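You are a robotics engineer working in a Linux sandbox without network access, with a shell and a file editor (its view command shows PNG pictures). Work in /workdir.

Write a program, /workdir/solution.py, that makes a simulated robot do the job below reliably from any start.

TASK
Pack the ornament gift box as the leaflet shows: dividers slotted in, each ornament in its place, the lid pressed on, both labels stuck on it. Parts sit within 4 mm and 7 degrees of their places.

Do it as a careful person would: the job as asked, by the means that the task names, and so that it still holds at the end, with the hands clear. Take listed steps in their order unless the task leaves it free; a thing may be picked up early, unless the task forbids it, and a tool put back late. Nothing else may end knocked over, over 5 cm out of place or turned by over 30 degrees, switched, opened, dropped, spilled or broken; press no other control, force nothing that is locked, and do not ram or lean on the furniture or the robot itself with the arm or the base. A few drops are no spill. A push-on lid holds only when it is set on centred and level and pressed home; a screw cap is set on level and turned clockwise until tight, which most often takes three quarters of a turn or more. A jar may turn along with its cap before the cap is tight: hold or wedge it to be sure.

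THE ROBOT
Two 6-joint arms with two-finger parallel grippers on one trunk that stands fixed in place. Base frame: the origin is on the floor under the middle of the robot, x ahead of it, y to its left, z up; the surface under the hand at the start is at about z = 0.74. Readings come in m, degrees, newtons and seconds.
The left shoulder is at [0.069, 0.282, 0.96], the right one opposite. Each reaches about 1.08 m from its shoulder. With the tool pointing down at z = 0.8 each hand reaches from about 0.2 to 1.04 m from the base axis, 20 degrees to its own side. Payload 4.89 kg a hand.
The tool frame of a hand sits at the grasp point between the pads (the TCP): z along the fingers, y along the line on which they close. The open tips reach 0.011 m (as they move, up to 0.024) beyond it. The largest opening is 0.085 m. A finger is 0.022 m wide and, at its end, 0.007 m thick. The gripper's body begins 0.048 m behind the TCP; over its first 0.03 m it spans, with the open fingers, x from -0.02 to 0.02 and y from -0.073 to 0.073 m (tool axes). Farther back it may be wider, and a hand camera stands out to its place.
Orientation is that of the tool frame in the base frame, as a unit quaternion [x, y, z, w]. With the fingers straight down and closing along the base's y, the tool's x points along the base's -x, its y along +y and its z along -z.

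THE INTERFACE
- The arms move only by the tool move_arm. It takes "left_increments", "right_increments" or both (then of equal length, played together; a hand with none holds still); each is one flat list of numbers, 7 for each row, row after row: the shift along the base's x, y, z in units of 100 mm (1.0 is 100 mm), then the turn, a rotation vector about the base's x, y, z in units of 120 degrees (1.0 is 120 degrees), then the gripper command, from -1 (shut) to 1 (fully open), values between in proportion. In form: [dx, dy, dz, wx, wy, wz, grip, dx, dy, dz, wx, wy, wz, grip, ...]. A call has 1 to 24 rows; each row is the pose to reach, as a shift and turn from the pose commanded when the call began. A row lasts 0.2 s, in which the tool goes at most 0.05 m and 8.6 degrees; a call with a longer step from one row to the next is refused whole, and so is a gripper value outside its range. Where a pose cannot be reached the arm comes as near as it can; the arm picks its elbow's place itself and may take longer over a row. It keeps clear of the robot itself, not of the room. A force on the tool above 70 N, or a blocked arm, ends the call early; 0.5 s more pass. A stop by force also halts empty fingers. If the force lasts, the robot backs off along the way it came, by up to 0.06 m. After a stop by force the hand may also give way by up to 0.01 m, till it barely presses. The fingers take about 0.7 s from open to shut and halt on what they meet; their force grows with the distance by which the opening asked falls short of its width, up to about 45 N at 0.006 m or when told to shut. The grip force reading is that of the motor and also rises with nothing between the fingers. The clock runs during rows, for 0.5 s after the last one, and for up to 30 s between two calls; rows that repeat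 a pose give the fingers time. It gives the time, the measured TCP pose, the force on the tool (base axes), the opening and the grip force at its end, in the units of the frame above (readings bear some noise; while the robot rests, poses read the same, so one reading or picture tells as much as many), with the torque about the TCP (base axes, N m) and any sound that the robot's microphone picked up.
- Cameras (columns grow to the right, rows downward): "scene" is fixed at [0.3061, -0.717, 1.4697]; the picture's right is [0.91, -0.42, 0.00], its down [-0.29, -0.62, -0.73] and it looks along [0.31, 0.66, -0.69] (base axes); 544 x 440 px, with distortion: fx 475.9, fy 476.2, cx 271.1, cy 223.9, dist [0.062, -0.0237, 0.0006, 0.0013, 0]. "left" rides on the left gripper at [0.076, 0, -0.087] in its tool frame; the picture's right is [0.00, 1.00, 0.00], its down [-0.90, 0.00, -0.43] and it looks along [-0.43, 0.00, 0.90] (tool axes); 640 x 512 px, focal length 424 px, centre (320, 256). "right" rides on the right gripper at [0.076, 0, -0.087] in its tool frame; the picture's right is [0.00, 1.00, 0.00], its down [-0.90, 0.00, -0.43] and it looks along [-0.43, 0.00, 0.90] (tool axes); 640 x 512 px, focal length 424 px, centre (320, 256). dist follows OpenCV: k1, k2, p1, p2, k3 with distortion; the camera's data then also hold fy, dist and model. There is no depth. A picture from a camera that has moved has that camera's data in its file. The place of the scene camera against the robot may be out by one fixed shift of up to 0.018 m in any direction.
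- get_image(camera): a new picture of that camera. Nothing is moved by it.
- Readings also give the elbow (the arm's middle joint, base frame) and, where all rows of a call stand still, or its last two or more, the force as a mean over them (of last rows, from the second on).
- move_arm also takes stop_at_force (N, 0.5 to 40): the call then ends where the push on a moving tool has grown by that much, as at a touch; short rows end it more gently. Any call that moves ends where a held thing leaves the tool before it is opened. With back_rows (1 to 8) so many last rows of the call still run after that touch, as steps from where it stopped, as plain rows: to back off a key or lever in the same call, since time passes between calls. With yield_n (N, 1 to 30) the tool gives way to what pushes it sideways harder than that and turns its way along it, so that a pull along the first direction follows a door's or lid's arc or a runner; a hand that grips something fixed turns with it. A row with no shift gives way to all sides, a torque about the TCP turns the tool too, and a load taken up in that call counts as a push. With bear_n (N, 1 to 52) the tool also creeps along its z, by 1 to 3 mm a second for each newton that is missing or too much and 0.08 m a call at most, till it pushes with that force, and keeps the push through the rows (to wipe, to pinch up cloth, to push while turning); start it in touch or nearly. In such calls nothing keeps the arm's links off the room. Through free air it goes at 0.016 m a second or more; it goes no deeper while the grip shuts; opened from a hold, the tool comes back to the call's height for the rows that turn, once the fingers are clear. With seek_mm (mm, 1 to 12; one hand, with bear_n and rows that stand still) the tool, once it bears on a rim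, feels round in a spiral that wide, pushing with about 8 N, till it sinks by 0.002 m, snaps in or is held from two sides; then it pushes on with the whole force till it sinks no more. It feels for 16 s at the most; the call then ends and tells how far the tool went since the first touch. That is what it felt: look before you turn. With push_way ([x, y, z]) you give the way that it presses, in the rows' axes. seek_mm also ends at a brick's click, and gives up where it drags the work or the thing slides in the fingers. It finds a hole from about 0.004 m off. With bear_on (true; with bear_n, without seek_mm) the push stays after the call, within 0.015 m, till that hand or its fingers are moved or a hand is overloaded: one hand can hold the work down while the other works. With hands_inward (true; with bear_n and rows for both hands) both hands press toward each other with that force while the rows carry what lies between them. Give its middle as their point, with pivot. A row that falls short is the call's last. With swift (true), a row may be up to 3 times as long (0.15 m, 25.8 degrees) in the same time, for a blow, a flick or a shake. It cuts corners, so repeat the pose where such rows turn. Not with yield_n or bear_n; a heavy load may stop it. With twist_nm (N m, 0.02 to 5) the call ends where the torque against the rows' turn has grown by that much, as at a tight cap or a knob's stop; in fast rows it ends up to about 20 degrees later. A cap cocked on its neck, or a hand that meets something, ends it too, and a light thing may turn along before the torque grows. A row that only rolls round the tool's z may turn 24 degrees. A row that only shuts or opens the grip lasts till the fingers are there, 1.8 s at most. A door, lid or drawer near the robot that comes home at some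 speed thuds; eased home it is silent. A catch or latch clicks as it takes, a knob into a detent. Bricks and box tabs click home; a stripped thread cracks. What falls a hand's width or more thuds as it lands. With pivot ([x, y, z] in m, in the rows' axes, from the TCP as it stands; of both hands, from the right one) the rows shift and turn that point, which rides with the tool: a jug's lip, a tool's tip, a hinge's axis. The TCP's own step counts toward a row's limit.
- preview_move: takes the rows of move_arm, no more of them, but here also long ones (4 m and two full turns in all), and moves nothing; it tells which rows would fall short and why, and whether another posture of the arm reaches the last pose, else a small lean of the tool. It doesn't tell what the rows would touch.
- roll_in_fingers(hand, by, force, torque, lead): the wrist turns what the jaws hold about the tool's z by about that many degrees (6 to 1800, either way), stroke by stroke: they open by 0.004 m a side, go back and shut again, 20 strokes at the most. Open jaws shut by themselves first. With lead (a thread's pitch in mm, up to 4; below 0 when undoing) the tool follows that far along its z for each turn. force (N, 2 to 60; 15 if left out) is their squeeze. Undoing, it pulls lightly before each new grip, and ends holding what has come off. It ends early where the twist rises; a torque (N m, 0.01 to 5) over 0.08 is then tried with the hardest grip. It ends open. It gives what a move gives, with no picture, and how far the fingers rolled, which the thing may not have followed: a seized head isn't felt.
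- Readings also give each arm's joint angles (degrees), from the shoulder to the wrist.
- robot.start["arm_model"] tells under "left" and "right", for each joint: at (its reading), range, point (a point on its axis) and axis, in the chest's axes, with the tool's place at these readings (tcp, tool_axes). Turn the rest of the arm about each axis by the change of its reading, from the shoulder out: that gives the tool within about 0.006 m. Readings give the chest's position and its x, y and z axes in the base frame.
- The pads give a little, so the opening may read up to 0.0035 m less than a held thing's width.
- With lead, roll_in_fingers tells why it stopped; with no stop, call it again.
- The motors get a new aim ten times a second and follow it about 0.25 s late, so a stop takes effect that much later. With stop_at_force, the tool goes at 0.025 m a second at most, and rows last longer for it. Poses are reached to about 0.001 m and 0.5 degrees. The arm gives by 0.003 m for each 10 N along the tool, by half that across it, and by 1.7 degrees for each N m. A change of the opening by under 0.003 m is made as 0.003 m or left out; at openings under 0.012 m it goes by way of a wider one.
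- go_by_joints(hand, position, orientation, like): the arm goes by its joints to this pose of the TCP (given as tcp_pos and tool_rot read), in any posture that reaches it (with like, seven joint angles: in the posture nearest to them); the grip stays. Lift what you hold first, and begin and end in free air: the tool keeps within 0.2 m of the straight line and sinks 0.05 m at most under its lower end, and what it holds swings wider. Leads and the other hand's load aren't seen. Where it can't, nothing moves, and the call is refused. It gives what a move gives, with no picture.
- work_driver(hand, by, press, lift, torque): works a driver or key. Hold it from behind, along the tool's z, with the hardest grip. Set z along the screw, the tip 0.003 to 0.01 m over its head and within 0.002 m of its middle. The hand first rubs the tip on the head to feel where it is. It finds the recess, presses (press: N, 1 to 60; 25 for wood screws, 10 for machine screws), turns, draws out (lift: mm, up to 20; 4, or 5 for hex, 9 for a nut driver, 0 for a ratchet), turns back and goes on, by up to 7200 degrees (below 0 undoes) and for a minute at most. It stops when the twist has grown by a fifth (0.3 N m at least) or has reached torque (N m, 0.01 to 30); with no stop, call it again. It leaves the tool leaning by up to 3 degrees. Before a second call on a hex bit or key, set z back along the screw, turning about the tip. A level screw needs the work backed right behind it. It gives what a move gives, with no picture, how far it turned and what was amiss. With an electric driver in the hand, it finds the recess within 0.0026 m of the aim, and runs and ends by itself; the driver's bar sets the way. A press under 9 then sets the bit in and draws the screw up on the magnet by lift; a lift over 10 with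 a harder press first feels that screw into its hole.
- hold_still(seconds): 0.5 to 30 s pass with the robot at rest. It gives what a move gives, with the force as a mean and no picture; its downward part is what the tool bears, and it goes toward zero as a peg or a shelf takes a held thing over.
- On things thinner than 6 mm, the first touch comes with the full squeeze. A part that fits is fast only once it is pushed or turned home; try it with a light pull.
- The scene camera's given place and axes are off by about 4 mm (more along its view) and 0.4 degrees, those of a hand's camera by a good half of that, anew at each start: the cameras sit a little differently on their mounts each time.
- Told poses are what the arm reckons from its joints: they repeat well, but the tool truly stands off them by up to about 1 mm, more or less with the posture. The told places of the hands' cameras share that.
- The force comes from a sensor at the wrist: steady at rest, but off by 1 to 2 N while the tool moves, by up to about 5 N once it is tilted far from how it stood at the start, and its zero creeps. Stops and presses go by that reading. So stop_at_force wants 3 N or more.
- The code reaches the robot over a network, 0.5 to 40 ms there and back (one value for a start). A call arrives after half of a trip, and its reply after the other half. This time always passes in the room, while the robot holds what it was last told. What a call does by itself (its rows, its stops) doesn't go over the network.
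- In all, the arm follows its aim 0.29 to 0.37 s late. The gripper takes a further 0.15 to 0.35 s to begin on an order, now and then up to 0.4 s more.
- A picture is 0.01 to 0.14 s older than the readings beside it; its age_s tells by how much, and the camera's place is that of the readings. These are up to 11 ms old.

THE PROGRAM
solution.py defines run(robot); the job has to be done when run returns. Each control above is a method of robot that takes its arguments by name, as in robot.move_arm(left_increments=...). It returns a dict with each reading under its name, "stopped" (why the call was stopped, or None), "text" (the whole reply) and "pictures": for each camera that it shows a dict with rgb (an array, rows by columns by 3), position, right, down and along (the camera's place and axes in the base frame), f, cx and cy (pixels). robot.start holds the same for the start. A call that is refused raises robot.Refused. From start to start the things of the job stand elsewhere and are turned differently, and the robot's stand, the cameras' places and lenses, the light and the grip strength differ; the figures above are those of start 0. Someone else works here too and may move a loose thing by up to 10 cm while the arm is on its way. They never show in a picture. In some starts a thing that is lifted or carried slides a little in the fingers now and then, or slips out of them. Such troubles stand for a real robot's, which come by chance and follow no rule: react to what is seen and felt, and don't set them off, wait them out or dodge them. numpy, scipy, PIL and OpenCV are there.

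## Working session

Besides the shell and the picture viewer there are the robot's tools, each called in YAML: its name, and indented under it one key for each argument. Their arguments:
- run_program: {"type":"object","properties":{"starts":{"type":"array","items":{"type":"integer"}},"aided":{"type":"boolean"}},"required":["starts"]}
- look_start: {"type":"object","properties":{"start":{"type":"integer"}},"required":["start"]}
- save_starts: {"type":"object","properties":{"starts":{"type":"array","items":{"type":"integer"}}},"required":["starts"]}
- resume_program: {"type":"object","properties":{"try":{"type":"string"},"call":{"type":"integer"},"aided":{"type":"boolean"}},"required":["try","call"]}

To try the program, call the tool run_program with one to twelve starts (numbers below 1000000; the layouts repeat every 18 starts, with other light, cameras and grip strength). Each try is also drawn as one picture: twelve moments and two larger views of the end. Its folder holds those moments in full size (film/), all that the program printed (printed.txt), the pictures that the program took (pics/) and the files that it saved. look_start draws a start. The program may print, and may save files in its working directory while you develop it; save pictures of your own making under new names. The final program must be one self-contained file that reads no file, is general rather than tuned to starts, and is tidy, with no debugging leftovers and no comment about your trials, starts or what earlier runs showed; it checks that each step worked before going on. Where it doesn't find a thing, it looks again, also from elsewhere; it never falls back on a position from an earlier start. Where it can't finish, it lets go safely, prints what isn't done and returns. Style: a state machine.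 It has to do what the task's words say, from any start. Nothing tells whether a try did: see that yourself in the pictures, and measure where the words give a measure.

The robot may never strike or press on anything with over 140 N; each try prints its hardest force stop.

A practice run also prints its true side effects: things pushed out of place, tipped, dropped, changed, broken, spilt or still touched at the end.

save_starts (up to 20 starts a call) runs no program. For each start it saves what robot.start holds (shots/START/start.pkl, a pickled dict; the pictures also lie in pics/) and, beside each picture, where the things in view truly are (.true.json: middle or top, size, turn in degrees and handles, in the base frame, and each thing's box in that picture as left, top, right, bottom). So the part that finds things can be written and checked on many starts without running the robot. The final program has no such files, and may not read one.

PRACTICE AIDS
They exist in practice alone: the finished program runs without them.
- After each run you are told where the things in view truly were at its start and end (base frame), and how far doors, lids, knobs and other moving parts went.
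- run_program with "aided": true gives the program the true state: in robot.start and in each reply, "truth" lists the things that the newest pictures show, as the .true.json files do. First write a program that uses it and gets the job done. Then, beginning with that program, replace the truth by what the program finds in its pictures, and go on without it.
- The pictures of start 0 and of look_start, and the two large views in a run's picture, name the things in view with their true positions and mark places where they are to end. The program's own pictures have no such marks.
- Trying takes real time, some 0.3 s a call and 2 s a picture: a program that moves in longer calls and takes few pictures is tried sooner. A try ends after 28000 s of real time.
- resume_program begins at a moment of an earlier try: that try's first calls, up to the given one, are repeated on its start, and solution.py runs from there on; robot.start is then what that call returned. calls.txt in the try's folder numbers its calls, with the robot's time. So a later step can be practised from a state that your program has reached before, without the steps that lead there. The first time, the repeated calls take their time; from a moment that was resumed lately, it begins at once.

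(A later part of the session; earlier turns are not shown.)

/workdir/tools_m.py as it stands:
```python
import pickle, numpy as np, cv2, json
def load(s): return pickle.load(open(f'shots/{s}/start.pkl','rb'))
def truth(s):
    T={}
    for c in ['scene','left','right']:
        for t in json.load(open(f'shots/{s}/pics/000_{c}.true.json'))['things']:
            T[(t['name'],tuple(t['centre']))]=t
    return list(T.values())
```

```bash
cd /workdir && cat src/60_lid.py && cat t_lm.py && cat off.py
```

```text
LID_ON = RIM + 0.0025       # height of its top when it is home
BOW_MIDDLE = 0.008          # over the lid's top


def fit_bow(view, point):
    return fit_ornament([view], "bow", Frame(point, 0.0), z_play=0.01)


class Lid(Step):
    """Takes the lid by its bow and presses it onto the tray."""

    def __init__(self, bench):
        super().__init__(bench, "the lid")
        self.snapped = False
        self.attempts = 0

    def measure(self):
        """Looks closely at each red thing that may be the bow until the lid shows under one."""
        bench = self.bench
        places = [bench.lid.pos] if bench.lid else []
        bench.lid = None
        for _ in range(8):
            likely = [t for t in bench.things if t.kind == "bow" or (SHAPES[t.kind].colour == "red" and t.blur > 0.35)]
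            if not places and not likely:
                return False
            wanted = None if places else min(likely, key=lambda t: t.frame.pos[1] - (t.kind == "bow"))
            view = bench.look_at(places.pop() if places else wanted.frame.pos, 0.3, slant=10)
            bench.things = [t for t in bench.things if t is not wanted]
            bench.note(view)
            for bow in [t for t in bench.things if t.kind == "bow" and t.blur < 0.4]:
                start = view.on_level(view.project(bow.frame.pos), LID_TOP + BOW_MIDDLE)
                share, frame = fit_lid(view, fit_bow(view, start)[1].pos, LID_TOP)
                if share > 0.35:
                    bench.lid = frame
                    bench.things = [t for t in bench.things if length(flat(t.frame.pos - frame.pos)) > 0.05]
                    return True
                bow.blur = 0.41 + length(flat(view.pos - bow.frame.pos))
        return False

    def find(self):
        return State.PICK if self.measure() else State.SEARCH

    def goal(self, turned, height=0.0):
        return Frame(at_height(self.bench.tray.pos, LID_ON + height), self.bench.tray.yaw + turned)

    def plan(self):
        bench = self.bench
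        clutter = bench.clutter(but=bench.lid)
        for lean in [np.zeros(3)] + [size * heading(way) for size in (10, 20, 30) for way in (0, 180, 90, 270)]:
            for arm in bench.nearer_first(bench.lid.pos):
                room, moves = bench.room(arm), []
                for twist, turned in itertools.product((90, 270, 0, 180), (0, 180)):
                    hold = Hold(tips_at((0, 0, 0.0025 + 0.0003 * length(lean)), twist, lean, 0.036))
                    pick, put = hold.pose(arm, bench.lid), hold.pose(arm, self.goal(turned))
                    if (self.grasp_gap(arm, pick, 0.06, 0.036, np.vstack([room, clutter])) >= 0
                            and bench.is_free(arm, [put, put.raised(0.07)], 0.036, room)):
                        cost = abs(pick.yaw - put.yaw) + 0.5 * abs(put.yaw - arm.outward(put.pos)) + 200 * (twist % 180 == 0)
                        moves.append((cost, len(moves), Move(arm, pick, 0.06, hold, turn=turned), put))
                for _, _, move, put in sorted(moves):
                    if self.can_go(arm, move.pick.backed(0.05), put.raised(0.07)):
                        return move
        raise Trouble("no arm can take it")

    def pick(self):
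        bench = self.bench
        self.move = move = self.plan()
        view = self.hover()
        share, bow = fit_bow(view, bench.lid.pos + BOW_MIDDLE * UP)
        if share < 0.5 or length(flat(bow.pos - bench.lid.pos)) > 0.004:
            bench.lid = None
            bench.note(view)
            return State.FIND
        share, frame = fit_outline([view], LID, home_in([view], LID, bench.lid, 0.003, 1.5)[1])
        move.pick = move.hold.pose(move.arm, frame if share > 0.25 else bench.lid)
        self.come_down()
        self.take(0.031, (0.032, 0.046), corners(span(0.1, 0.05), span(0.07, 0.035), (-0.015,)), 0.022)
        self.lift()
        bench.lid = None
        return State.PLACE

    def see_in_hand(self, view):
        """Measures how it sits in the fingers, where it may have slid or turned."""
        tool = self.move.arm.actual
        frame = self.move.hold.frame(tool)
        share, bow = fit_bow(view, frame.pos + BOW_MIDDLE * UP)
        if share > 0.8:
            frame = Frame(at_height(bow.pos, frame.pos[2]), frame.yaw)
        spots = frame.pos + corners(span(0.005, 0.0006), (0.0,), span(0.005, 0.0008)) @ spin(tool.yaw).T
        score, lined = search_outline([view], LID, spots, frame.yaw + span(12, 0.25), 0.0006)
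        if score > 0.2:
            frame = Frame(at_height(lined.pos, frame.pos[2]), lined.yaw)
        self.move.hold = Hold.of(frame, tool)

    def hook_corner(self, level):
        """Dips one corner over the tray's, draws it up against the walls and levels off."""
        arm, tray = self.move.arm, self.bench.tray
        corner = (-1) ** self.attempts * np.array([1.0, 1.0, 0.0])
        outward, dip = spin(tray.yaw) @ corner, spin(tray.yaw) @ (corner * (0.9, 1.2, 0.0))
        tipped = replace(level, lean=np.subtract(level.lean, 1.5 * dip)).raised(0.006)
        arm.go(tipped.shifted(0.004 * outward + 0.008 * UP), step=0.003)
        if arm.touch(tipped.shifted(0.004 * outward), 4):
            raise Trouble("it caught on the tray's rim")
        arm.go(tipped.shifted(-0.0015 * outward), step=0.0005)
        if arm.touch(level.shifted(-0.0015 * outward), 5):
            raise Trouble("it caught on the tray's rim")

    def place(self):
        move, arm = self.move, self.move.arm

        def pose(height):
            return move.hold.pose(arm, self.goal(move.turn, height))

        self.see_in_hand(self.show_tray(pose(0.07)))
        arm.go(pose(0.036), step=0.015, rest=2)
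        view = arm.look()
        self.bench.track_tray(view)
        self.see_in_hand(view)
        self.attempts += 1
        if self.attempts > 1:
            self.hook_corner(pose(0.026))
        else:
            arm.go(pose(0.036), step=0.003)
        if arm.touch(arm.pose.at_height(pose(0.004).pos[2]), 4) and arm.pose.pos[2] > pose(0.012).pos[2]:
            raise Trouble("it caught on the tray's rim")
        weight = arm.force[2]
        for _ in range(24):
            arm.follow(arm.pose.raised(-0.0015), step=0.002)
            self.snapped = "snap" in str(arm.reading.get("heard"))
            if self.snapped or arm.force[2] - weight > 52:
                break
        arm.follow(replace(arm.pose, pos=at_height(arm.pose.pos, max(arm.actual.pos[2], pose(0.0).pos[2]))), step=0.003)
        arm.grip(0.06)
        arm.go(arm.pose.backed(0.05), step=0.015, rest=0)
        return State.CHECK

    def check(self):
        bench = self.bench
        view = bench.look_at(bench.tray.pos, 0.3, slant=10)
        if not bench.track_tray(view):
            bench.refind_tray(bench.arm)
            return State.CHECK
        share, bow = fit_bow(view, self.goal(0.0, BOW_MIDDLE).pos)
        if share < 0.4 or length(flat(bow.pos - bench.tray.pos)) > 0.008:
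            bench.note(view)
            return State.FIND
        if not self.snapped:
            raise Trouble("it did not snap home")
        bench.lid = self.goal(0.0)
        return State.DONE


class Label(Step):
    """Peels a label off the dispenser and lays it on the lid, where the other hand holds it down as it is let go."""
    vital = False
    PLACES = ((-0.0683, -0.0522), (0.068, -0.0523))     # on the lid
    FOLD = -0.0083          # where a label bends in front of the fingers
    FLAP = 0.033            # from there to its free end
    STUB = 0.005            # from there to the finger tips
    LET_GO = 0.016          # the opening that frees it
    PRESSES = (0.033, 0.016, 0.0)       # openings at which the finger tips together cover its length

    def __init__(self, bench, name, index):
        super().__init__(bench, name)
        self.index = index
        self.outline = Outline([Edge(a, b, REDDER) for a, b, _ in sides(0.025, LABEL_WIDTHS[index] / 2, 0.0)], 0.003)
        self.end = Outline(LABEL_ENDS[index], 0.002)
        self.on_dispenser = Outline(LABEL_ENDS[index] + DISPENSER_EDGES, 0.003)
        self.carried = False

    def is_on_dispenser(self, view):
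        return self.end.shows([view], self.bench.dispenser, 0.001) > 0.3

    def keep_facing(self, frame):
        """The dispenser's new frame, the same way round as before."""
        return Frame(frame.pos, frame.yaw + 180 * (abs(wrap(frame.yaw - self.bench.dispenser.yaw)) > 90))

    def find(self):
        bench = self.bench
        view = bench.look_at(bench.dispenser.pos, 0.24, slant=10)
        score, frame = find_dispenser([view])
        if score < 0.35:
            return State.SEARCH
        bench.dispenser = self.keep_facing(fit_outline([view], DISPENSER, frame)[1])
        if not self.is_on_dispenser(view):
            raise Trouble("it is neither on the dispenser nor in its place")
        return State.PICK

    def search(self):
        super().search()
        score, frame = find_dispenser(self.bench.views)
        if score > 0.12:
            self.bench.dispenser = self.keep_facing(frame)
        return State.FIND

    def goal(self, index, turned):
        lid = Frame(at_height(self.bench.tray.pos, LID_ON), self.bench.tray.yaw + turned)
        return Frame(lid.place((*self.PLACES[index], 0.0)), lid.yaw)

    def laying(self, arm, goal, side):
        """Poses from over the lid down to it. The label's free end comes straight down on its place
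        and stays there while the fingers go round it, until that end lies flat."""
        poses = []
        for angle in (60, 45, 30, 18, 9):
            fold = goal.place(np.array([self.FOLD + self.FLAP, 0, 0]) + turn([0, angle, 0]) @ (-self.FLAP, 0, 0))
            poses.append(arm.unwound(tips_at(fold, goal.yaw + side, 30 * heading(goal.yaw)).backed(self.STUB)))
        return [poses[0].raised(0.025)] + poses

    def holding(self, arm, goal, laid):
        """The pose in which the other hand has a finger tip's edge on the free end, clear of this hand."""
        bench, other = self.bench, arm.partner
        body = np.vstack([arm.spheres(laid.backed(distance), opening)
                          for distance, opening in ((0.0, 0.0), (0.0, self.LET_GO), (0.04, self.LET_GO))])
        blocks = np.vstack([bench.room(other, laid), bench.clutter()[2:], block(bench.lid, (0, 0, 0), (0, 0, 0), 0.026)])
        choices = []
        for lean, way, twist in itertools.product((25, 35, 45), goal.yaw + 180 + span(90, 22.5), (0, 90, 180, 270)):
            to_middle = turn(-lean * heading(way + 90)) @ heading(way) * (0.0065 if twist % 180 else 0.011)
            pose = other.unwound(tips_at(goal.place((0.0175, 0, 0)) + to_middle, way + twist, lean * heading(way)))
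            spheres = [other.spheres(p, 0.0) for p in (pose, pose.raised(0.012), pose.raised(0.012).backed(0.04))]
            if all(s is not None for s in spheres):
                spheres = np.vstack(spheres)
                between = np.linalg.norm(spheres[:, None, :3] - body[:, :3], axis=-1) - spheres[:, 3:] - body[:, 3]
                choices.append((-min(between.min(), clearance(blocks, spheres)), len(choices), pose))
        for gap, _, pose in sorted(choices)[:12]:
            if gap < 0 and bench.route(other, pose.raised(0.012).backed(0.04), np.vstack([blocks, bench.clutter()]), other.park):
                return pose
        return None

    def pressing(self, arm, goal, side):
        """Poses just over the label for each opening with which it is pressed on."""
        return [arm.unwound(tips_at(goal.pos + 0.008 * UP, goal.yaw + side, opening=opening)) for opening in self.PRESSES]

    def pinch(self, arm, index, side, lean):
        """The pose in which the fingers close on a label's end."""
        dispenser = self.bench.dispenser
        return arm.unwound(tips_at(dispenser.place((-0.0328, LABEL_ROWS[index], 0.0005)), dispenser.yaw + side,
                                   lean * heading(dispenser.yaw)))

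    def find_move(self, index, turned):
        """A way in which a label can be taken and laid, starting with both arms parked; None if there is none."""
        bench, goal = self.bench, self.goal(index, turned)
        for arm, side in itertools.product(bench.nearer_first(bench.dispenser.pos), (90, -90)):
            poses, room = self.laying(arm, goal, side), bench.room(arm)
            if not (bench.is_free(arm, poses + self.pressing(arm, goal, side), 0.033, room)
                    and self.holding(arm, goal, poses[-1])):
                continue
            for lean in (45, 38, 30):
                pick, opening = self.pinch(arm, index, side, lean), 0.046 * np.cos(np.radians(lean))
                way = bench.route(arm, pick.backed(0.03), room)
                if (way and bench.is_free(arm, [pick, pick.backed(0.03), pick.raised(0.05)], opening,
                                          np.vstack([room, bench.clutter()[2:]]))
                        and self.can_go(arm, pick.backed(0.03), poses[0]) and arm.reaches(*way, pick)):
                    return Move(arm, pick, opening, Hold(Pose(np.zeros(3), side)), turn=turned)
        return None

    def plan(self):
        """The first label settles which way round both go on: so that the arms can do both."""
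        bench = self.bench
        for arm in (bench.arm.partner, bench.arm):
            bench.make_way(arm)
        options = [[self.find_move(index, turned) for index in range(self.index, 2)]
                   for turned in ((0, 180) if bench.label_turn is None else (bench.label_turn,))]
        move = max(options, key=lambda moves: sum(100 + length(move.pick.lean) for move in moves if move))[0]
        if move is None:
            raise Trouble("no arm can take it")
        return move

    def pick(self):
        bench = self.bench
        self.move = move = self.plan()
        arm = move.arm
        bench.measure_tray(arm)
        bench.travel(arm, move.pick.backed(0.03), opening=move.opening, rest=2)
        view = arm.look()
        score, frame = home_in([view], self.on_dispenser, bench.dispenser, 0.004, 0.0)
        if score < 0.3:
            return State.FIND
        bench.dispenser = fit_outline([view], self.on_dispenser, frame, free=2)[1]
        move.pick = self.pinch(arm, self.index, move.hold.tool.yaw, length(move.pick.lean))
        arm.go(move.pick.backed(0.025), rest=0)
        if arm.touch(move.pick, 5):
            raise Trouble("the fingers met something on the way to it")
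        arm.grip(0.0)
        arm.go(move.pick.raised(0.05), step=0.005)
        if self.is_on_dispenser(arm.look()):
            raise Trouble("it did not come off the dispenser")
        self.carried, bench.label_turn = True, move.turn
        return State.PLACE

    def place(self):
        bench, move, arm = self.bench, self.move, self.move.arm
        other, side = arm.partner, move.hold.tool.yaw
        bench.travel(arm, self.laying(arm, self.goal(self.index, move.turn), side)[0], rest=2)
        measured = bench.tray
        if bench.track_tray(arm.look()) and length(bench.tray.pos - measured.pos) < 0.0045:
            bench.tray = measured
        else:
            bench.refind_tray(arm)
        goal = self.goal(self.index, move.turn)
        poses = self.laying(arm, goal, side)
        holding = self.holding(arm, goal, poses[-1])
        if holding is None:
            raise Trouble("the other hand cannot hold it down")
        bench.travel(arm, poses[0])
        arm.go(poses[1].raised(0.006), step=0.01, rest=0)
        arm.go(*poses[1:], step=0.003)
        bench.travel(other, holding.raised(0.012).backed(0.04), arm.pose, opening=0.0)
        other.go(holding.raised(0.012), step=0.008, rest=3)
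        self.press(other)
        self.carried = False
        arm.grip(self.LET_GO)
        arm.go(arm.pose.backed(0.04), step=0.003)
        other.follow(holding.raised(0.012), step=0.003, rest=0)
        other.go(other.pose.backed(0.04), step=0.01, rest=0)
        for pose, opening in zip(self.pressing(arm, goal, side), self.PRESSES):
            if opening == self.PRESSES[0]:
                bench.travel(arm, pose.raised(0.02), opening=opening)
            arm.go(pose, opening=opening, rest=4)
            self.press(arm)
            arm.follow(pose, step=0.003, rest=0)
        arm.go(arm.pose.at_height(CRUISE))
        return State.CHECK

    def press(self, arm):
        """Leans the finger tips on what is under them, with some 15 N."""
        if not arm.touch(arm.pose.raised(-0.02), 8, step=0.002):
            raise Trouble("the fingers did not meet the lid")
        arm.follow(arm.pose.raised(-0.0065), step=0.0015, rest=4)

    def check(self):
        bench = self.bench
        if bench.label_turn is None:
            return State.FIND
        goal = self.goal(self.index, bench.label_turn)
        for slant in (0, 25, 45):
            view = bench.look_at((goal.pos + at_height(bench.tray.pos, LID_ON)) / 2, 0.25, slant=slant)
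            bench.track_tray(view)
            goal = self.goal(self.index, bench.label_turn)
            share, frame = home_in([view], self.outline, goal, 0.015, 12.0)
            if share > 0.55:
                self.judge(length(frame.pos - goal.pos) / MM, wrap(frame.yaw - goal.yaw))
                self.seen = (share, goal.local(frame.pos) / MM, wrap(frame.yaw - goal.yaw))
                return State.DONE
        return State.FIND

    def recover(self):
        for arm in (self.bench.arm, self.bench.arm.partner):
            if arm.pose.pos[2] < CRUISE - 0.03:
                arm.follow(arm.pose.raised(0.03), step=0.006)
        return State.PLACE if self.carried else State.CHECK
from off import *
import sys,time,os
Arm.reaches=lambda *a:True
for R in sys.argv[1:]:
    R='runs/'+R; i=17 if os.path.exists(R+'/state17.pkl') else 16
    if not os.path.exists(R+'/state%d.pkl'%i): continue
    b=bench(R,i); b.arm=b.arms['right']; b.things=[]; b.lid=Frame(at_height(b.tray.pos,LID_ON),b.tray.yaw); o='%-12s'%R[5:]+' tray %s %d'%(b.tray.pos[:2].round(2),b.tray.yaw); t=time.time()
    st=Label(b,'x',0)
    for turned in (0,180):
        o+=' |'
        for idx in (0,1):
            m=st.find_move(idx,turned)
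            if m:
                g=st.goal(idx,turned); laid=st.laying(m.arm,g,m.hold.tool.yaw)[-1]; h=st.holding(m.arm,g,laid)
                o+=' %s%d/%d,w%d,t%d'%(m.arm.name[0],length(m.pick.lean)+.1,length(h.lean)+.1,wrap(bearing(h.lean)-g.yaw-180),wrap(h.yaw-bearing(h.lean)))
            else: o+=' --'
    print(o,'%.0fs'%(time.time()-t),flush=True)
from viz import *
import tools_m
KIND={'red bauble':'red','gold bauble':'gold','red yarn ball':'yarn','gilded pine cone':'cone','berry sprig':'sprig','cinnamon bundle':'cinnamon'}
class Fake:
    def __init__(s,st=0): s.start=tools_m.load(st)
def bench(run,i):
    b=Bench(Fake()); d=pickle.load(open(f'{run}/state{i:02d}.pkl','rb')); d.pop('n')
    for n,(m,g,ask,p) in d.pop('arms').items(): a=b.arms[n]; a.mount,a.grey,a.asked=m,g,.085; a.pose=a.park
    b.arm=b.arms[d.pop('arm')]; b.racked=[r for r in RACK if r in d['racked']]; d.pop('racked'); b.__dict__.update(d)
    b.slotted=[(s.half,s.place_in_tray) for s in agenda(b)[1:min(i,4)]]
    return b
def worst(blocks,sph):
    if sph is None: return None
    local = (sph[:, :3] - blocks[:, None, :3]) @ blocks[:, 3:12].reshape(-1, 3, 3)
    beyond = np.abs(local) - blocks[:, None, 12:15]
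    d = np.linalg.norm(np.maximum(beyond, 0), axis=-1) + np.minimum(beyond.max(-1), 0)- blocks[:, 15:] - sph[:, 3]
    i,j=np.unravel_index(d.argmin(),d.shape); return round(d.min()*1000,1),'blk',blocks[i][[0,1,2,12,13,14,15]],'sph',j,sph[j]
```

```bash
cd /workdir && cat src/30_arm.py src/40_bench.py
```

```text
# ------------------------------------------------------------------ arms

class Trouble(Exception):
    """A step did not go as planned."""


@dataclass
class Pose:
    """A tool pose. At `yaw` the hand camera looks that way and the fingers close across it;
    `lean` tips the fingers toward a level direction by its length in degrees."""
    pos: np.ndarray
    yaw: float
    lean: tuple = (0.0, 0.0, 0.0)

    @cached_property
    def axes(self):
        return turn([self.lean[1], -self.lean[0], 0.0]) @ spin(self.yaw) @ DOWNWARD

    def shifted(self, shift):
        return replace(self, pos=self.pos + shift)

    def raised(self, height):
        return self.shifted(height * UP)

    def at_height(self, z):
        return replace(self, pos=at_height(self.pos, z))

    def backed(self, distance):
        return self.shifted(-distance * self.axes[:, 2])

    def toward(self, other, share):
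        return Pose(self.pos + share * (other.pos - self.pos), self.yaw + share * (other.yaw - self.yaw),
                    np.add(self.lean, share * np.subtract(other.lean, self.lean)))


def pose_from(pos, axes, yaw_near):
    tilt = np.degrees(np.arccos(np.clip(-axes[2, 2], -1, 1)))
    lean = flat(axes[:, 2]) * tilt / (length(axes[:2, 2]) + 1e-9)
    upright = turn([-lean[1], lean[0], 0.0]) @ axes
    return Pose(np.array(pos, float), yaw_near + wrap(bearing(-upright[:, 0]) - yaw_near), lean)


def aimed(target, yaw, distance, lean=(0.0, 0.0, 0.0)):
    """The pose from which the hand camera looks straight at a target."""
    pose = Pose(np.zeros(3), yaw, lean)
    return pose.shifted(target - pose.axes @ (CAMERA_AT + distance * CAMERA_ALONG))


def tips_at(point, yaw, lean=(0.0, 0.0, 0.0), opening=0.0):
    """The pose that has the middle between the finger tips at a point."""
    return Pose(np.array(point, float), yaw, lean).backed(tip_reach(opening))


def steps_between(start, end, step, angle):
    """Poses from after `start` to `end`, no farther apart than that step and angle."""
    change = np.degrees(Rotation.from_matrix(end.axes @ start.axes.T).magnitude())
    count = int(max(length(end.pos - start.pos) / step, max(change, abs(end.yaw - start.yaw)) / angle)) + 1
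    return [start.toward(end, (k + 1) / count) for k in range(count)]


@lru_cache(maxsize=None)
def hand_spheres(opening):
    """The hand as rows of x, y, z and radius in tool axes, a safety margin included."""
    tip, half = tip_reach(opening), opening / 2
    section = [(0, 0), (6.5, 0), (6.5, 6), (13, 8), (13, 16), (0, 12), (13, 26), (13, 36), (24, 44)]
    finger = [(x, half + y * MM, tip - z * MM, 0.002) for x in span(0.011, 0.0055) for y, z in section]
    knuckle = [(x, y, z, 0.012) for x in (-0.011, 0.011) for y, z in (
        (half + 0.02, -0.026), (0.038 + 0.3 * opening, -0.045), (0.053 + 0.13 * opening, -0.064), (0.015, -0.055))]
    side = np.array(finger + knuckle)
    return np.vstack([side, side * [1, -1, 1, 1], (0, 0, -0.1, 0.048), (0, 0, -0.14, 0.048), (0, 0, -0.19, 0.05),
                      (0.082, 0, -0.1, 0.034), (0.05, 0, -0.12, 0.03), (-0.035, 0, -0.098, 0.032)])


class Arm:
    """One arm with its gripper and camera."""
    UPPER, FORE, SIDE_STEP, WRIST, HAND = 0.425, 0.392, 0.134, 0.1, 0.242

    def __init__(self, robot, name):
        self.robot, self.name = robot, name
        self.side = 1.0 if name == "left" else -1.0
        self.base = np.array([0.06, 0.42 * self.side, 0.96])
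        self.reading = robot.start
        self.partner = None
        self.mount = np.zeros(6)
        self.grey = None
        self.asked = 0.085
        self.load = None        # while it carries something: spheres round that, in tool axes
        self.park = Pose(np.array([0.4, 0.35 if name == "left" else -0.46, 1.08]), 0.0)
        self.pose = pose_from(*self._measured(), 0.0)

    def _measured(self):
        quaternion = self.reading[self.name + "_tool_rot"]
        return np.array(self.reading[self.name + "_tcp_pos"]), Rotation.from_quat(quaternion).as_matrix()

    @property
    def opening(self):
        return self.reading[self.name + "_gripper_width"]

    @property
    def force(self):
        return np.array(self.reading[self.name + "_ft_force"])

    @property
    def actual(self):
        return pose_from(*self._measured(), self.pose.yaw)

    @property
    def holds(self):
        """Whether something keeps the fingers apart."""
        return self.opening > self.asked + 0.0009

    def outward(self, point):
        """The direction from the arm's base to a point."""
        return bearing(np.asarray(point) - self.base)

    def unwound(self, pose):
        """The same pose, its yaw counted as the wrist has to turn to it."""
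        return replace(pose, yaw=self.outward(pose.pos) + wrap(pose.yaw - self.outward(pose.pos)))

    def joints(self, pose):
        """Elbow, forearm's end and the two wrist joints at a pose; None if it is out of range."""
        axes = pose.axes
        hand_root = pose.pos - self.HAND * axes[:, 2]
        radius = length(flat(hand_root - self.base))
        if radius < 0.25:
            return None
        ahead = heading(self.outward(hand_root) + self.side * np.degrees(np.arcsin(self.SIDE_STEP / radius)))
        left = np.cross(UP, ahead)
        link = np.cross(axes[:, 2], left)
        if length(link) < 0.3:
            return None
        link /= length(link)
        roll = np.degrees(np.arctan2(np.cross(axes[:, 0], link) @ axes[:, 2], -link @ axes[:, 0]))
        wrist = hand_root - self.WRIST * link
        forearm_end = wrist + self.side * self.SIDE_STEP * left
        reach = forearm_end - self.base
        distance = length(reach)
        if not 0.17 < distance < self.UPPER + self.FORE - 0.005 or abs(roll) > 170:
            return None
        bend = np.arccos((self.UPPER ** 2 + distance ** 2 - self.FORE ** 2) / (2 * self.UPPER * distance))
        rise = np.arctan2(reach[2], reach @ ahead) + bend
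        elbow = self.base + self.UPPER * (np.cos(rise) * ahead + np.sin(rise) * UP)
        return elbow, forearm_end, wrist, hand_root

    def spheres(self, pose, opening):
        """Forearm, hand and load at a pose, as rows of centre and radius; None if out of range."""
        joints = self.joints(pose)
        if joints is None:
            return None
        elbow, forearm_end, wrist, hand_root = joints
        links = np.vstack([np.linspace(elbow, forearm_end, 5), wrist, hand_root])
        hand = hand_spheres(round(opening, 3))
        hand = hand if self.load is None else np.vstack([hand, self.load])
        return np.vstack([np.c_[links, np.full(len(links), 0.07)],
                          np.c_[pose.pos + hand[:, :3] @ pose.axes.T, hand[:, 3]]])

    def _rows(self, poses, opening):
        rows = []
        for pose in poses:
            change = Rotation.from_matrix(pose.axes @ self.pose.axes.T).as_rotvec(degrees=True)
            rows += [*(pose.pos - self.pose.pos) / 0.1, *change / 120, np.clip(opening / 0.0425 - 1, -1, 1)]
        return {self.name + "_increments": [float(value) for value in rows]}

    def _play(self, poses, opening, **options):
        """One call with a row for each pose. Returns why it stopped early, or None."""
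        self.reading = self.partner.reading = self.robot.move_arm(**self._rows(poses, opening), **options)
        start, stopped = self.pose, self.reading["stopped"]
        self.pose, self.asked = poses[-1], opening
        if stopped:
            self.partner.pose, self.pose = self.partner.actual, self.actual
        if stopped and "on the row's line" in stopped:
            self.pose = min(steps_between(start, poses[-1], 0.0002, 5), key=self.distance)
        return stopped

    def distance(self, pose):
        return length(pose.pos - self.reading[self.name + "_tcp_pos"])

    def reaches(self, *poses):
        """Whether the robot says that it can go through these poses."""
        path = [self.pose, *poses]
        rows = [row for a, b in zip(path, path[1:]) for row in steps_between(a, b, 0.4, 60)]
        try:
            return "every row is in reach" in self.robot.preview_move(**self._rows(rows, self.asked))["text"]
        except self.robot.Refused:
            return False

    def follow(self, *poses, step=0.045, opening=None, rest=1, **options):
        """Goes through the poses in straight lines. Returns why it stopped early, or None."""
        path = [self.pose, *poses]
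        rows = [row for a, b in zip(path, path[1:]) for row in steps_between(a, b, step, 7.5)] + path[-1:] * rest
        while rows:
            part, rows = rows[:22], rows[22:]
            stopped = self._play(part, self.asked if opening is None else opening, **options)
            if stopped and "left the tool" in stopped and (self.load is None or self.holds):
                nearest = min(range(len(part)), key=lambda k: length(part[k].pos - self.pose.pos)
                              + 0.002 * abs(part[k].yaw - self.pose.yaw))
                rows = steps_between(self.pose, part[nearest], step, 7.5) + part[nearest + 1:] + rows
            elif stopped:
                return stopped
        return None

    def go(self, *poses, **options):
        """As `follow`, where nothing should be in the way."""
        stopped = self.follow(*poses, **options)
        if not stopped and self.distance(self.pose) > 0.002:
            stopped = self.follow(self.pose)
        if not stopped and self.distance(self.pose) > 0.002:
            self.pose = self.actual
            stopped = self.follow(poses[-1], step=0.01)
        if stopped:
            raise Trouble(f"the {self.name} arm {stopped.split(';')[0]}")
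        if self.distance(self.pose) > 0.004:
            self.pose = self.actual
            raise Trouble(f"the {self.name} arm fell short")

    def touch(self, pose, force, step=0.004):
        """Goes slowly to a pose; True if it met something with that force on the way."""
        stopped = self.follow(pose, step=step, rest=0, stop_at_force=force)
        if stopped and "force" not in stopped:
            raise Trouble(f"the {self.name} arm {stopped.split(';')[0]}")
        return bool(stopped)

    def bear_down(self, force):
        """Presses down with that force until this hand is next moved."""
        self._play([self.pose] * 5, self.asked, bear_n=force, bear_on=True, push_way=[0.0, 0.0, -1.0])

    def grip(self, opening):
        """Sets the fingers; opening them ends the carrying of a load."""
        if opening > self.asked:
            self.load = None
        self._play([self.pose] * 2, opening)

    def squeeze(self, opening, pose):
        """Closes the fingers on something at a pose and waits until they have come to rest."""
        for _ in range(6):
            before = self.opening
            if not self._play(steps_between(self.pose, pose, 0.004, 5)[:20] + [pose], opening) \
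                    and abs(self.opening - before) < 0.0004:
                return

    def look(self):
        picture = self.robot.get_image(camera=self.name)["pictures"][self.name]
        return View(picture, self.opening, self.mount, self.grey)


@dataclass
class Hold:
    """How a thing sits in the fingers: the tool's pose in the thing's own frame."""
    tool: Pose

    @staticmethod
    def of(frame, pose):
        return Hold(pose_from(frame.local(pose.pos), frame.axes.T @ pose.axes, pose.yaw - frame.yaw))

    def pose(self, arm, frame):
        """The tool's pose with the thing at a frame."""
        return arm.unwound(pose_from(frame.place(self.tool.pos), frame.axes @ self.tool.axes, 0.0))

    def frame(self, pose):
        """Where the thing is, with the tool at a pose."""
        axes = pose.axes @ self.tool.axes.T
        return frame_from(pose.pos - axes @ self.tool.pos, axes)

    def load(self, points, radius):
        """Spheres round these points of the thing, in tool axes."""
        return np.c_[(np.asarray(points) - self.tool.pos) @ self.tool.axes, np.full(len(points), radius)]


# ------------------------------------------------------------------ the workplace

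CRUISE = 0.88
OPEN = 0.085
WORLD = Frame(np.zeros(3), 0.0)


def block(frame, middle, half, rounding=0.0, rise=0.0):
    """An obstacle: a box with rounded edges, its +x end raised by `rise` degrees."""
    return np.r_[frame.place(middle), (spin(frame.yaw) @ turn([0.0, -rise, 0.0])).ravel(), half, rounding]


def clearance(blocks, spheres):
    """The least gap between some blocks and some spheres."""
    if spheres is None:
        return -np.inf
    local = (spheres[:, :3] - blocks[:, None, :3]) @ blocks[:, 3:12].reshape(-1, 3, 3)
    beyond = np.abs(local) - blocks[:, None, 12:15]
    distance = np.linalg.norm(np.maximum(beyond, 0), axis=-1) + np.minimum(beyond.max(-1), 0)
    return float((distance - blocks[:, 15:] - spheres[:, 3]).min())


class Bench:
    """The two arms and all that is known of the table."""
    SURVEY = [("right", 0.55, -0.36), ("left", 0.48, 0.3), ("left", 0.86, 0.3),
              ("right", 0.88, -0.36), ("right", 0.82, -0.03), ("right", 0.48, -0.03)]

    def __init__(self, robot):
        self.arms = {name: Arm(robot, name) for name in ("left", "right")}
        self.arm = self.arms["right"]       # the one at work
        self.arm.partner, self.arms["left"].partner = self.arms["left"], self.arm
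        self.tray = self.rack = self.leaflet = self.dispenser = self.lid = self.left_wall = None
        self.racked = list(RACK)
        self.slotted = []                   # half length and place of the dividers in the tray
        self.things = []                    # ornaments that are not packed
        self.packed = []                    # places in the tray that are filled
        self.views = []                     # of the last survey
        self.surveys = 0
        self.label_turn = None              # which way round the labels go on

    # ---- obstacles

    def leaflet_block(self):
        return block(self.leaflet, LEAFLET_RISE / 2 + (0.05, 0, -0.031), (0.157, 0.212, 0.06), rise=58.3)

    def room(self, arm, other_at=None):
        """The tall obstacles for an arm; the other arm is parked unless its pose is given."""
        other = arm.partner
        spheres = other.spheres(other_at or other.park, 0.0)
        return np.array([block(WORLD, (0.0, 0, 0.4), (0.15, 0.6, 0.41)), self.leaflet_block(),
                         block(WORLD, (0.6, self.left_wall + 0.5, 1), (1, 0.5, 1)),
                         block(self.leaflet, (0.7, 0, 0), (0.5, 1, 1))]
                        + [block(WORLD, s[:3], (0, 0, 0), s[3]) for s in spheres if s[3] > 0.01])

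    def dividers(self, but=None):
        """Frame, half sizes and middle of the dividers that stand in the rack or the tray."""
        return ([(self.rack, (slot[0], 0.0015, 0.018), (0, slot[1], -0.018)) for slot in self.racked if slot is not but]
                + [(self.in_tray(place), (half, 0.0015, 0.018), (0, 0, -0.018)) for half, place in self.slotted])

    def clutter(self, but=None, level=TABLE):
        """The table, taken to be at that level, and the low things on it."""
        blocks = [block(WORLD, (0.6, 0, level - 0.101), (1, 1, 0.1)),
                  block(self.dispenser, (-0.012, 0, -0.02), (0.04, 0.06, 0.02)),
                  block(self.rack, (0, 0, -0.035), (0.053, 0.044, 0.007)),
                  block(self.tray, (0, 0, -0.042), (0.112, 0.082, 0.001))]
        blocks += [block(frame, middle, half) for frame, half, middle in self.dividers(but)]
        blocks += [block(self.tray, (x, 0, -0.022), (0.0015, 0.082, 0.022)) for x in (-0.1105, 0.1105)]
        blocks += [block(self.tray, (0, y, -0.022), (0.112, 0.0015, 0.022)) for y in (-0.0805, 0.0805)]
        if self.lid and self.lid is not but:
            blocks += [block(self.lid, (0, 0, -0.015), (0.114, 0.084, 0.015)), block(self.lid, (0, 0, 0), (0, 0, 0), 0.024)]
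        for thing in self.things + [Thing(kind, self.in_tray(place)) for kind, place in self.packed]:
            half = SHAPES[thing.kind].half
            if thing is not but:
                blocks.append(block(thing.frame, (0, 0, 0), (max(half[0] - 0.75 * half[1], 0) * (thing.kind not in BALLS), 0, 0), half[1]))
        return np.array(blocks)

    def known_lines(self):
        """The ends of the edges of the tray, the rack and the dividers that stand in them."""
        boxes = [(self.tray, (0.112, 0.082, 0.022), (0, 0, -0.022)), (self.tray, (0.109, 0.079, 0.02), (0, 0, -0.02)),
                 (self.rack, (0.053, 0.044, 0.007), (0, 0, -0.035))]
        boxes += [(self.rack, (0.053, 0.002, 0.0), (0, y, -0.028)) for _, y in RACK]
        return np.array([frame.place([edge.start, edge.end]) for frame, half, middle in boxes + self.dividers()
                         for edge in box_edges(np.array(half), middle)])

    def in_tray(self, place):
        """The frame at (x, y, height over the tray's floor, yaw) of the tray."""
        return Frame(at_height(self.tray.place((place[0], place[1], 0.0)), FLOOR + place[2]), self.tray.yaw + place[3])

    # ---- moving

    def route(self, arm, goal, blocks, start=None):
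        """Poses that take an arm clear over the table to a goal; None if there are none."""
        start = start or arm.pose

        def gap(pose):
            return clearance(blocks, arm.spheres(pose, arm.asked))

        def is_free(a, b):
            return all(gap(pose) >= least for pose in steps_between(a, b, 0.025, 15))

        def ways_up(pose):
            raised = [pose.at_height(max(pose.pos[2], z)).shifted(-pull * heading(arm.outward(pose.pos)))
                      for z, pull in ((CRUISE, 0), (CRUISE, 0.03), (CRUISE, 0.07), (0.95, 0), (0.95, 0.1), (1.03, 0.18))]
            return (top for top in raised if is_free(pose, top))

        least = min(0.0, gap(goal), max(gap(start), -0.05)) - MM
        if least == -np.inf:
            return None
        for via in ([], [arm.park.at_height(0.98).shifted((0.1, -0.1 * arm.side, 0))]):
            for first in ways_up(start):
                for last in ways_up(goal):
                    path = [first, *via, last]
                    if all(is_free(a, b) for a, b in zip(path, path[1:])):
                        return path + [goal]
        return None

    def make_way(self, arm):
        """Parks the other arm."""
        other = arm.partner
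        if length(other.pose.pos - other.park.pos) > 0.01:
            self.travel(other, other.park, arm.pose)

    def travel(self, arm, goal, other_at=None, **options):
        """Takes an arm to a pose, after parking the other one unless that stays at `other_at`."""
        if other_at is None:
            self.make_way(arm)
        self.arm = arm
        path = self.route(arm, goal, np.vstack([self.room(arm, other_at), self.clutter()]))
        if path is None:
            raise Trouble(f"the {arm.name} arm has no free way")
        arm.go(*path, **options)

    def is_free(self, arm, poses, opening, blocks):
        return all(clearance(blocks, arm.spheres(pose, opening)) >= 0 for pose in poses)

    def nearer_first(self, point):
        return sorted(self.arms.values(), key=lambda arm: length(arm.base - point) - 0.1 * (arm is self.arm))

    # ---- looking

    def viewpoints(self, arm, point, distance, slant=0.0, yaws=None):
        """Free poses from which an arm sees a point; first those that look down at it with that slant."""
        blocks = np.vstack([self.room(arm), self.clutter()])
        yaws = arm.outward(point) + span(150, 30) if yaws is None else yaws
        choices = [(abs(25 + pitch - slant) + 0.06 * abs(yaw - arm.pose.yaw), yaw, pitch)
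                   for yaw in yaws for pitch in (-22, -10, 0, 12, 25, 38)]
        for _, yaw, pitch in sorted(choices):
            pose = arm.unwound(aimed(point, yaw, distance, pitch * heading(yaw)))
            if self.is_free(arm, [pose], OPEN, blocks):
                yield pose

    def look_at(self, point, distance=0.22, arm=None, **options):
        """A close picture of a point, taken with an empty hand."""
        for arm in [arm] if arm else self.nearer_first(point):
            for pose in self.viewpoints(arm, point, distance, **options):
                if self.route(arm, pose, self.room(arm)):
                    self.travel(arm, pose, opening=OPEN, rest=2)
                    return arm.look()
        raise Trouble("no arm can look there")

    def look_round(self, point):
        """Slanting pictures of a point from four sides, as far as the arms can go."""
        arm, views = self.nearer_first(point)[0], []
        for yaw in arm.outward(point) + np.array([-135, -45, 45, 135]):
            with suppress(Trouble):
                views.append(self.look_at(point, 0.32, arm, slant=28, yaws=yaw + span(30, 15)))
        return views

    def survey(self):
        """Pictures of the whole table from high up, each time from somewhat other places."""
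        shift = 0.05 * heading(140 * self.surveys) * (self.surveys > 0)
        views = {name: [] for name in self.arms}
        for arm in (self.arm, self.arm.partner):
            if self.rack:
                self.travel(arm, arm.park, arm.partner.pose)
            arm.go(arm.pose.at_height(max(arm.pose.pos[2], 1.08)), opening=0.0 if self.surveys % 2 else OPEN)
        for (name, x, y), (next_name, *_) in zip(self.SURVEY, self.SURVEY[1:] + self.SURVEY[1:2]):
            arm = self.arms[name]
            poses = [aimed((x, y, TABLE) + shift * (1, 0.4, 0), 0.0, 0.48, (lean, 0.0, 0.0)) for lean in range(-20, 20, 4)]
            arm.go(next(pose for pose in poses if arm.joints(pose.raised(0.01))), rest=2)
            views[name].append(arm.look())
            if name != next_name:
                arm.go(arm.park)
        for name, arm in self.arms.items():
            arm.grey = table_grey(views[name]) if arm.grey is None else arm.grey
            for view in views[name]:
                view.grey = arm.grey
        self.views = views["right"] + views["left"]
        self.surveys += 1

    def is_ornament(self, thing, view):
        """Not if it is printed on the leaflet, off the table, the lid's bow or already packed."""
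        pos = thing.frame.pos
        sight = np.c_[np.linspace(view.pos, pos, 40), np.zeros(40)]
        taken = [self.in_tray(place).pos for _, place in self.packed]
        taken += [view.on_level(view.project(self.lid.pos + 0.012 * UP), pos[2])] if self.lid else []
        return (clearance(self.leaflet_block()[None], sight) > 0 and pos[1] < self.left_wall
                and -0.62 < self.leaflet.local(pos)[0] < 0.2 and all(length(flat(pos - p)) > 0.02 for p in taken))

    def note(self, view):
        """Brings the list of ornaments up to date with a picture."""
        spotted = [thing for thing in spot_ornaments(view) if self.is_ornament(thing, view)]

        def same(a, b):
            reach = SHAPES[a.kind].half[0] * (0.8 if max(a.blur, b.blur) > 1 else 0.3) + 0.012
            return SHAPES[a.kind].colour == SHAPES[b.kind].colour and length(flat(a.frame.pos - b.frame.pos)) < reach

        for old in list(self.things):
            new = next((thing for thing in spotted if same(old, thing)), None)
            if new and new.blur > old.blur + 0.1:
                spotted.remove(new)
            elif new or (view.sees(old.extent()).all() and length(view.pos - old.frame.pos) < old.blur + 0.1):
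                self.things.remove(old)
        self.things += spotted

    def track_tray(self, *views, reach=0.005):
        """Measures the tray anew; False unless the pictures show it about where it was."""
        _, frame = home_in(views, TRAY_FINE, self.tray, reach, 400 * reach)
        share, frame = fit_outline(views, TRAY_FINE, frame, both_ways=True)
        if share > 0.3:
            self.tray = frame
        return share > 0.3

    def measure_tray(self, arm):
        """Measures the tray from straight above, with an empty hand."""
        if not self.track_tray(self.look_at(self.tray.pos, 0.28, arm, slant=10)):
            self.refind_tray(arm)

    def refind_tray(self, arm):
        """Looks for the tray round its last place, with whatever the hand holds."""
        views = []
        for pose in itertools.islice(self.viewpoints(arm, self.tray.pos, 0.36, slant=15), 0, 8, 4):
            self.travel(arm, pose, rest=2)
            views.append(arm.look())
        spots = self.tray.pos + corners(span(0.14, 0.01), span(0.14, 0.01), (0.0,))
        score, frame = scan(views, TRAY_ROUGH, spots, self.tray.yaw + span(85, 5), 0.01)
        if score < 0.3:
            raise Trouble("the tray is not to be seen")
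        self.tray = fit_outline(views, TRAY_FINE, home_in(views, TRAY_FINE, frame, 0.004, 2.0)[1])[1]

    def free_spots(self):
        """Bare places on the table where a thing can be put down for a while."""
        spots = corners(np.arange(max(0.34, self.leaflet.pos[0] - 0.52), 0.85, 0.03), np.arange(-0.4, 0.4, 0.03), (TABLE,))
        around = corners(span(0.045, 0.015), span(0.045, 0.015), (0.0,))
        blocks = np.vstack([self.clutter()[1:], self.leaflet_block()])
        bare = []
        for spot in spots:
            kraft = [v.lookup(v.colours["kraft"], v.project(spot + around)).mean()
                     for v in self.views if v.sees(spot + around).all()]
            gap = clearance(blocks, np.r_[spot + 0.015 * UP, 0.0][None])
            if kraft and min(kraft) < 0.03 and gap > 0.065:
                bare.append((length(spot - self.tray.pos) - 4 * min(gap, 0.1), tuple(spot)))
        return [np.array(spot) for _, spot in sorted(bare)]
```

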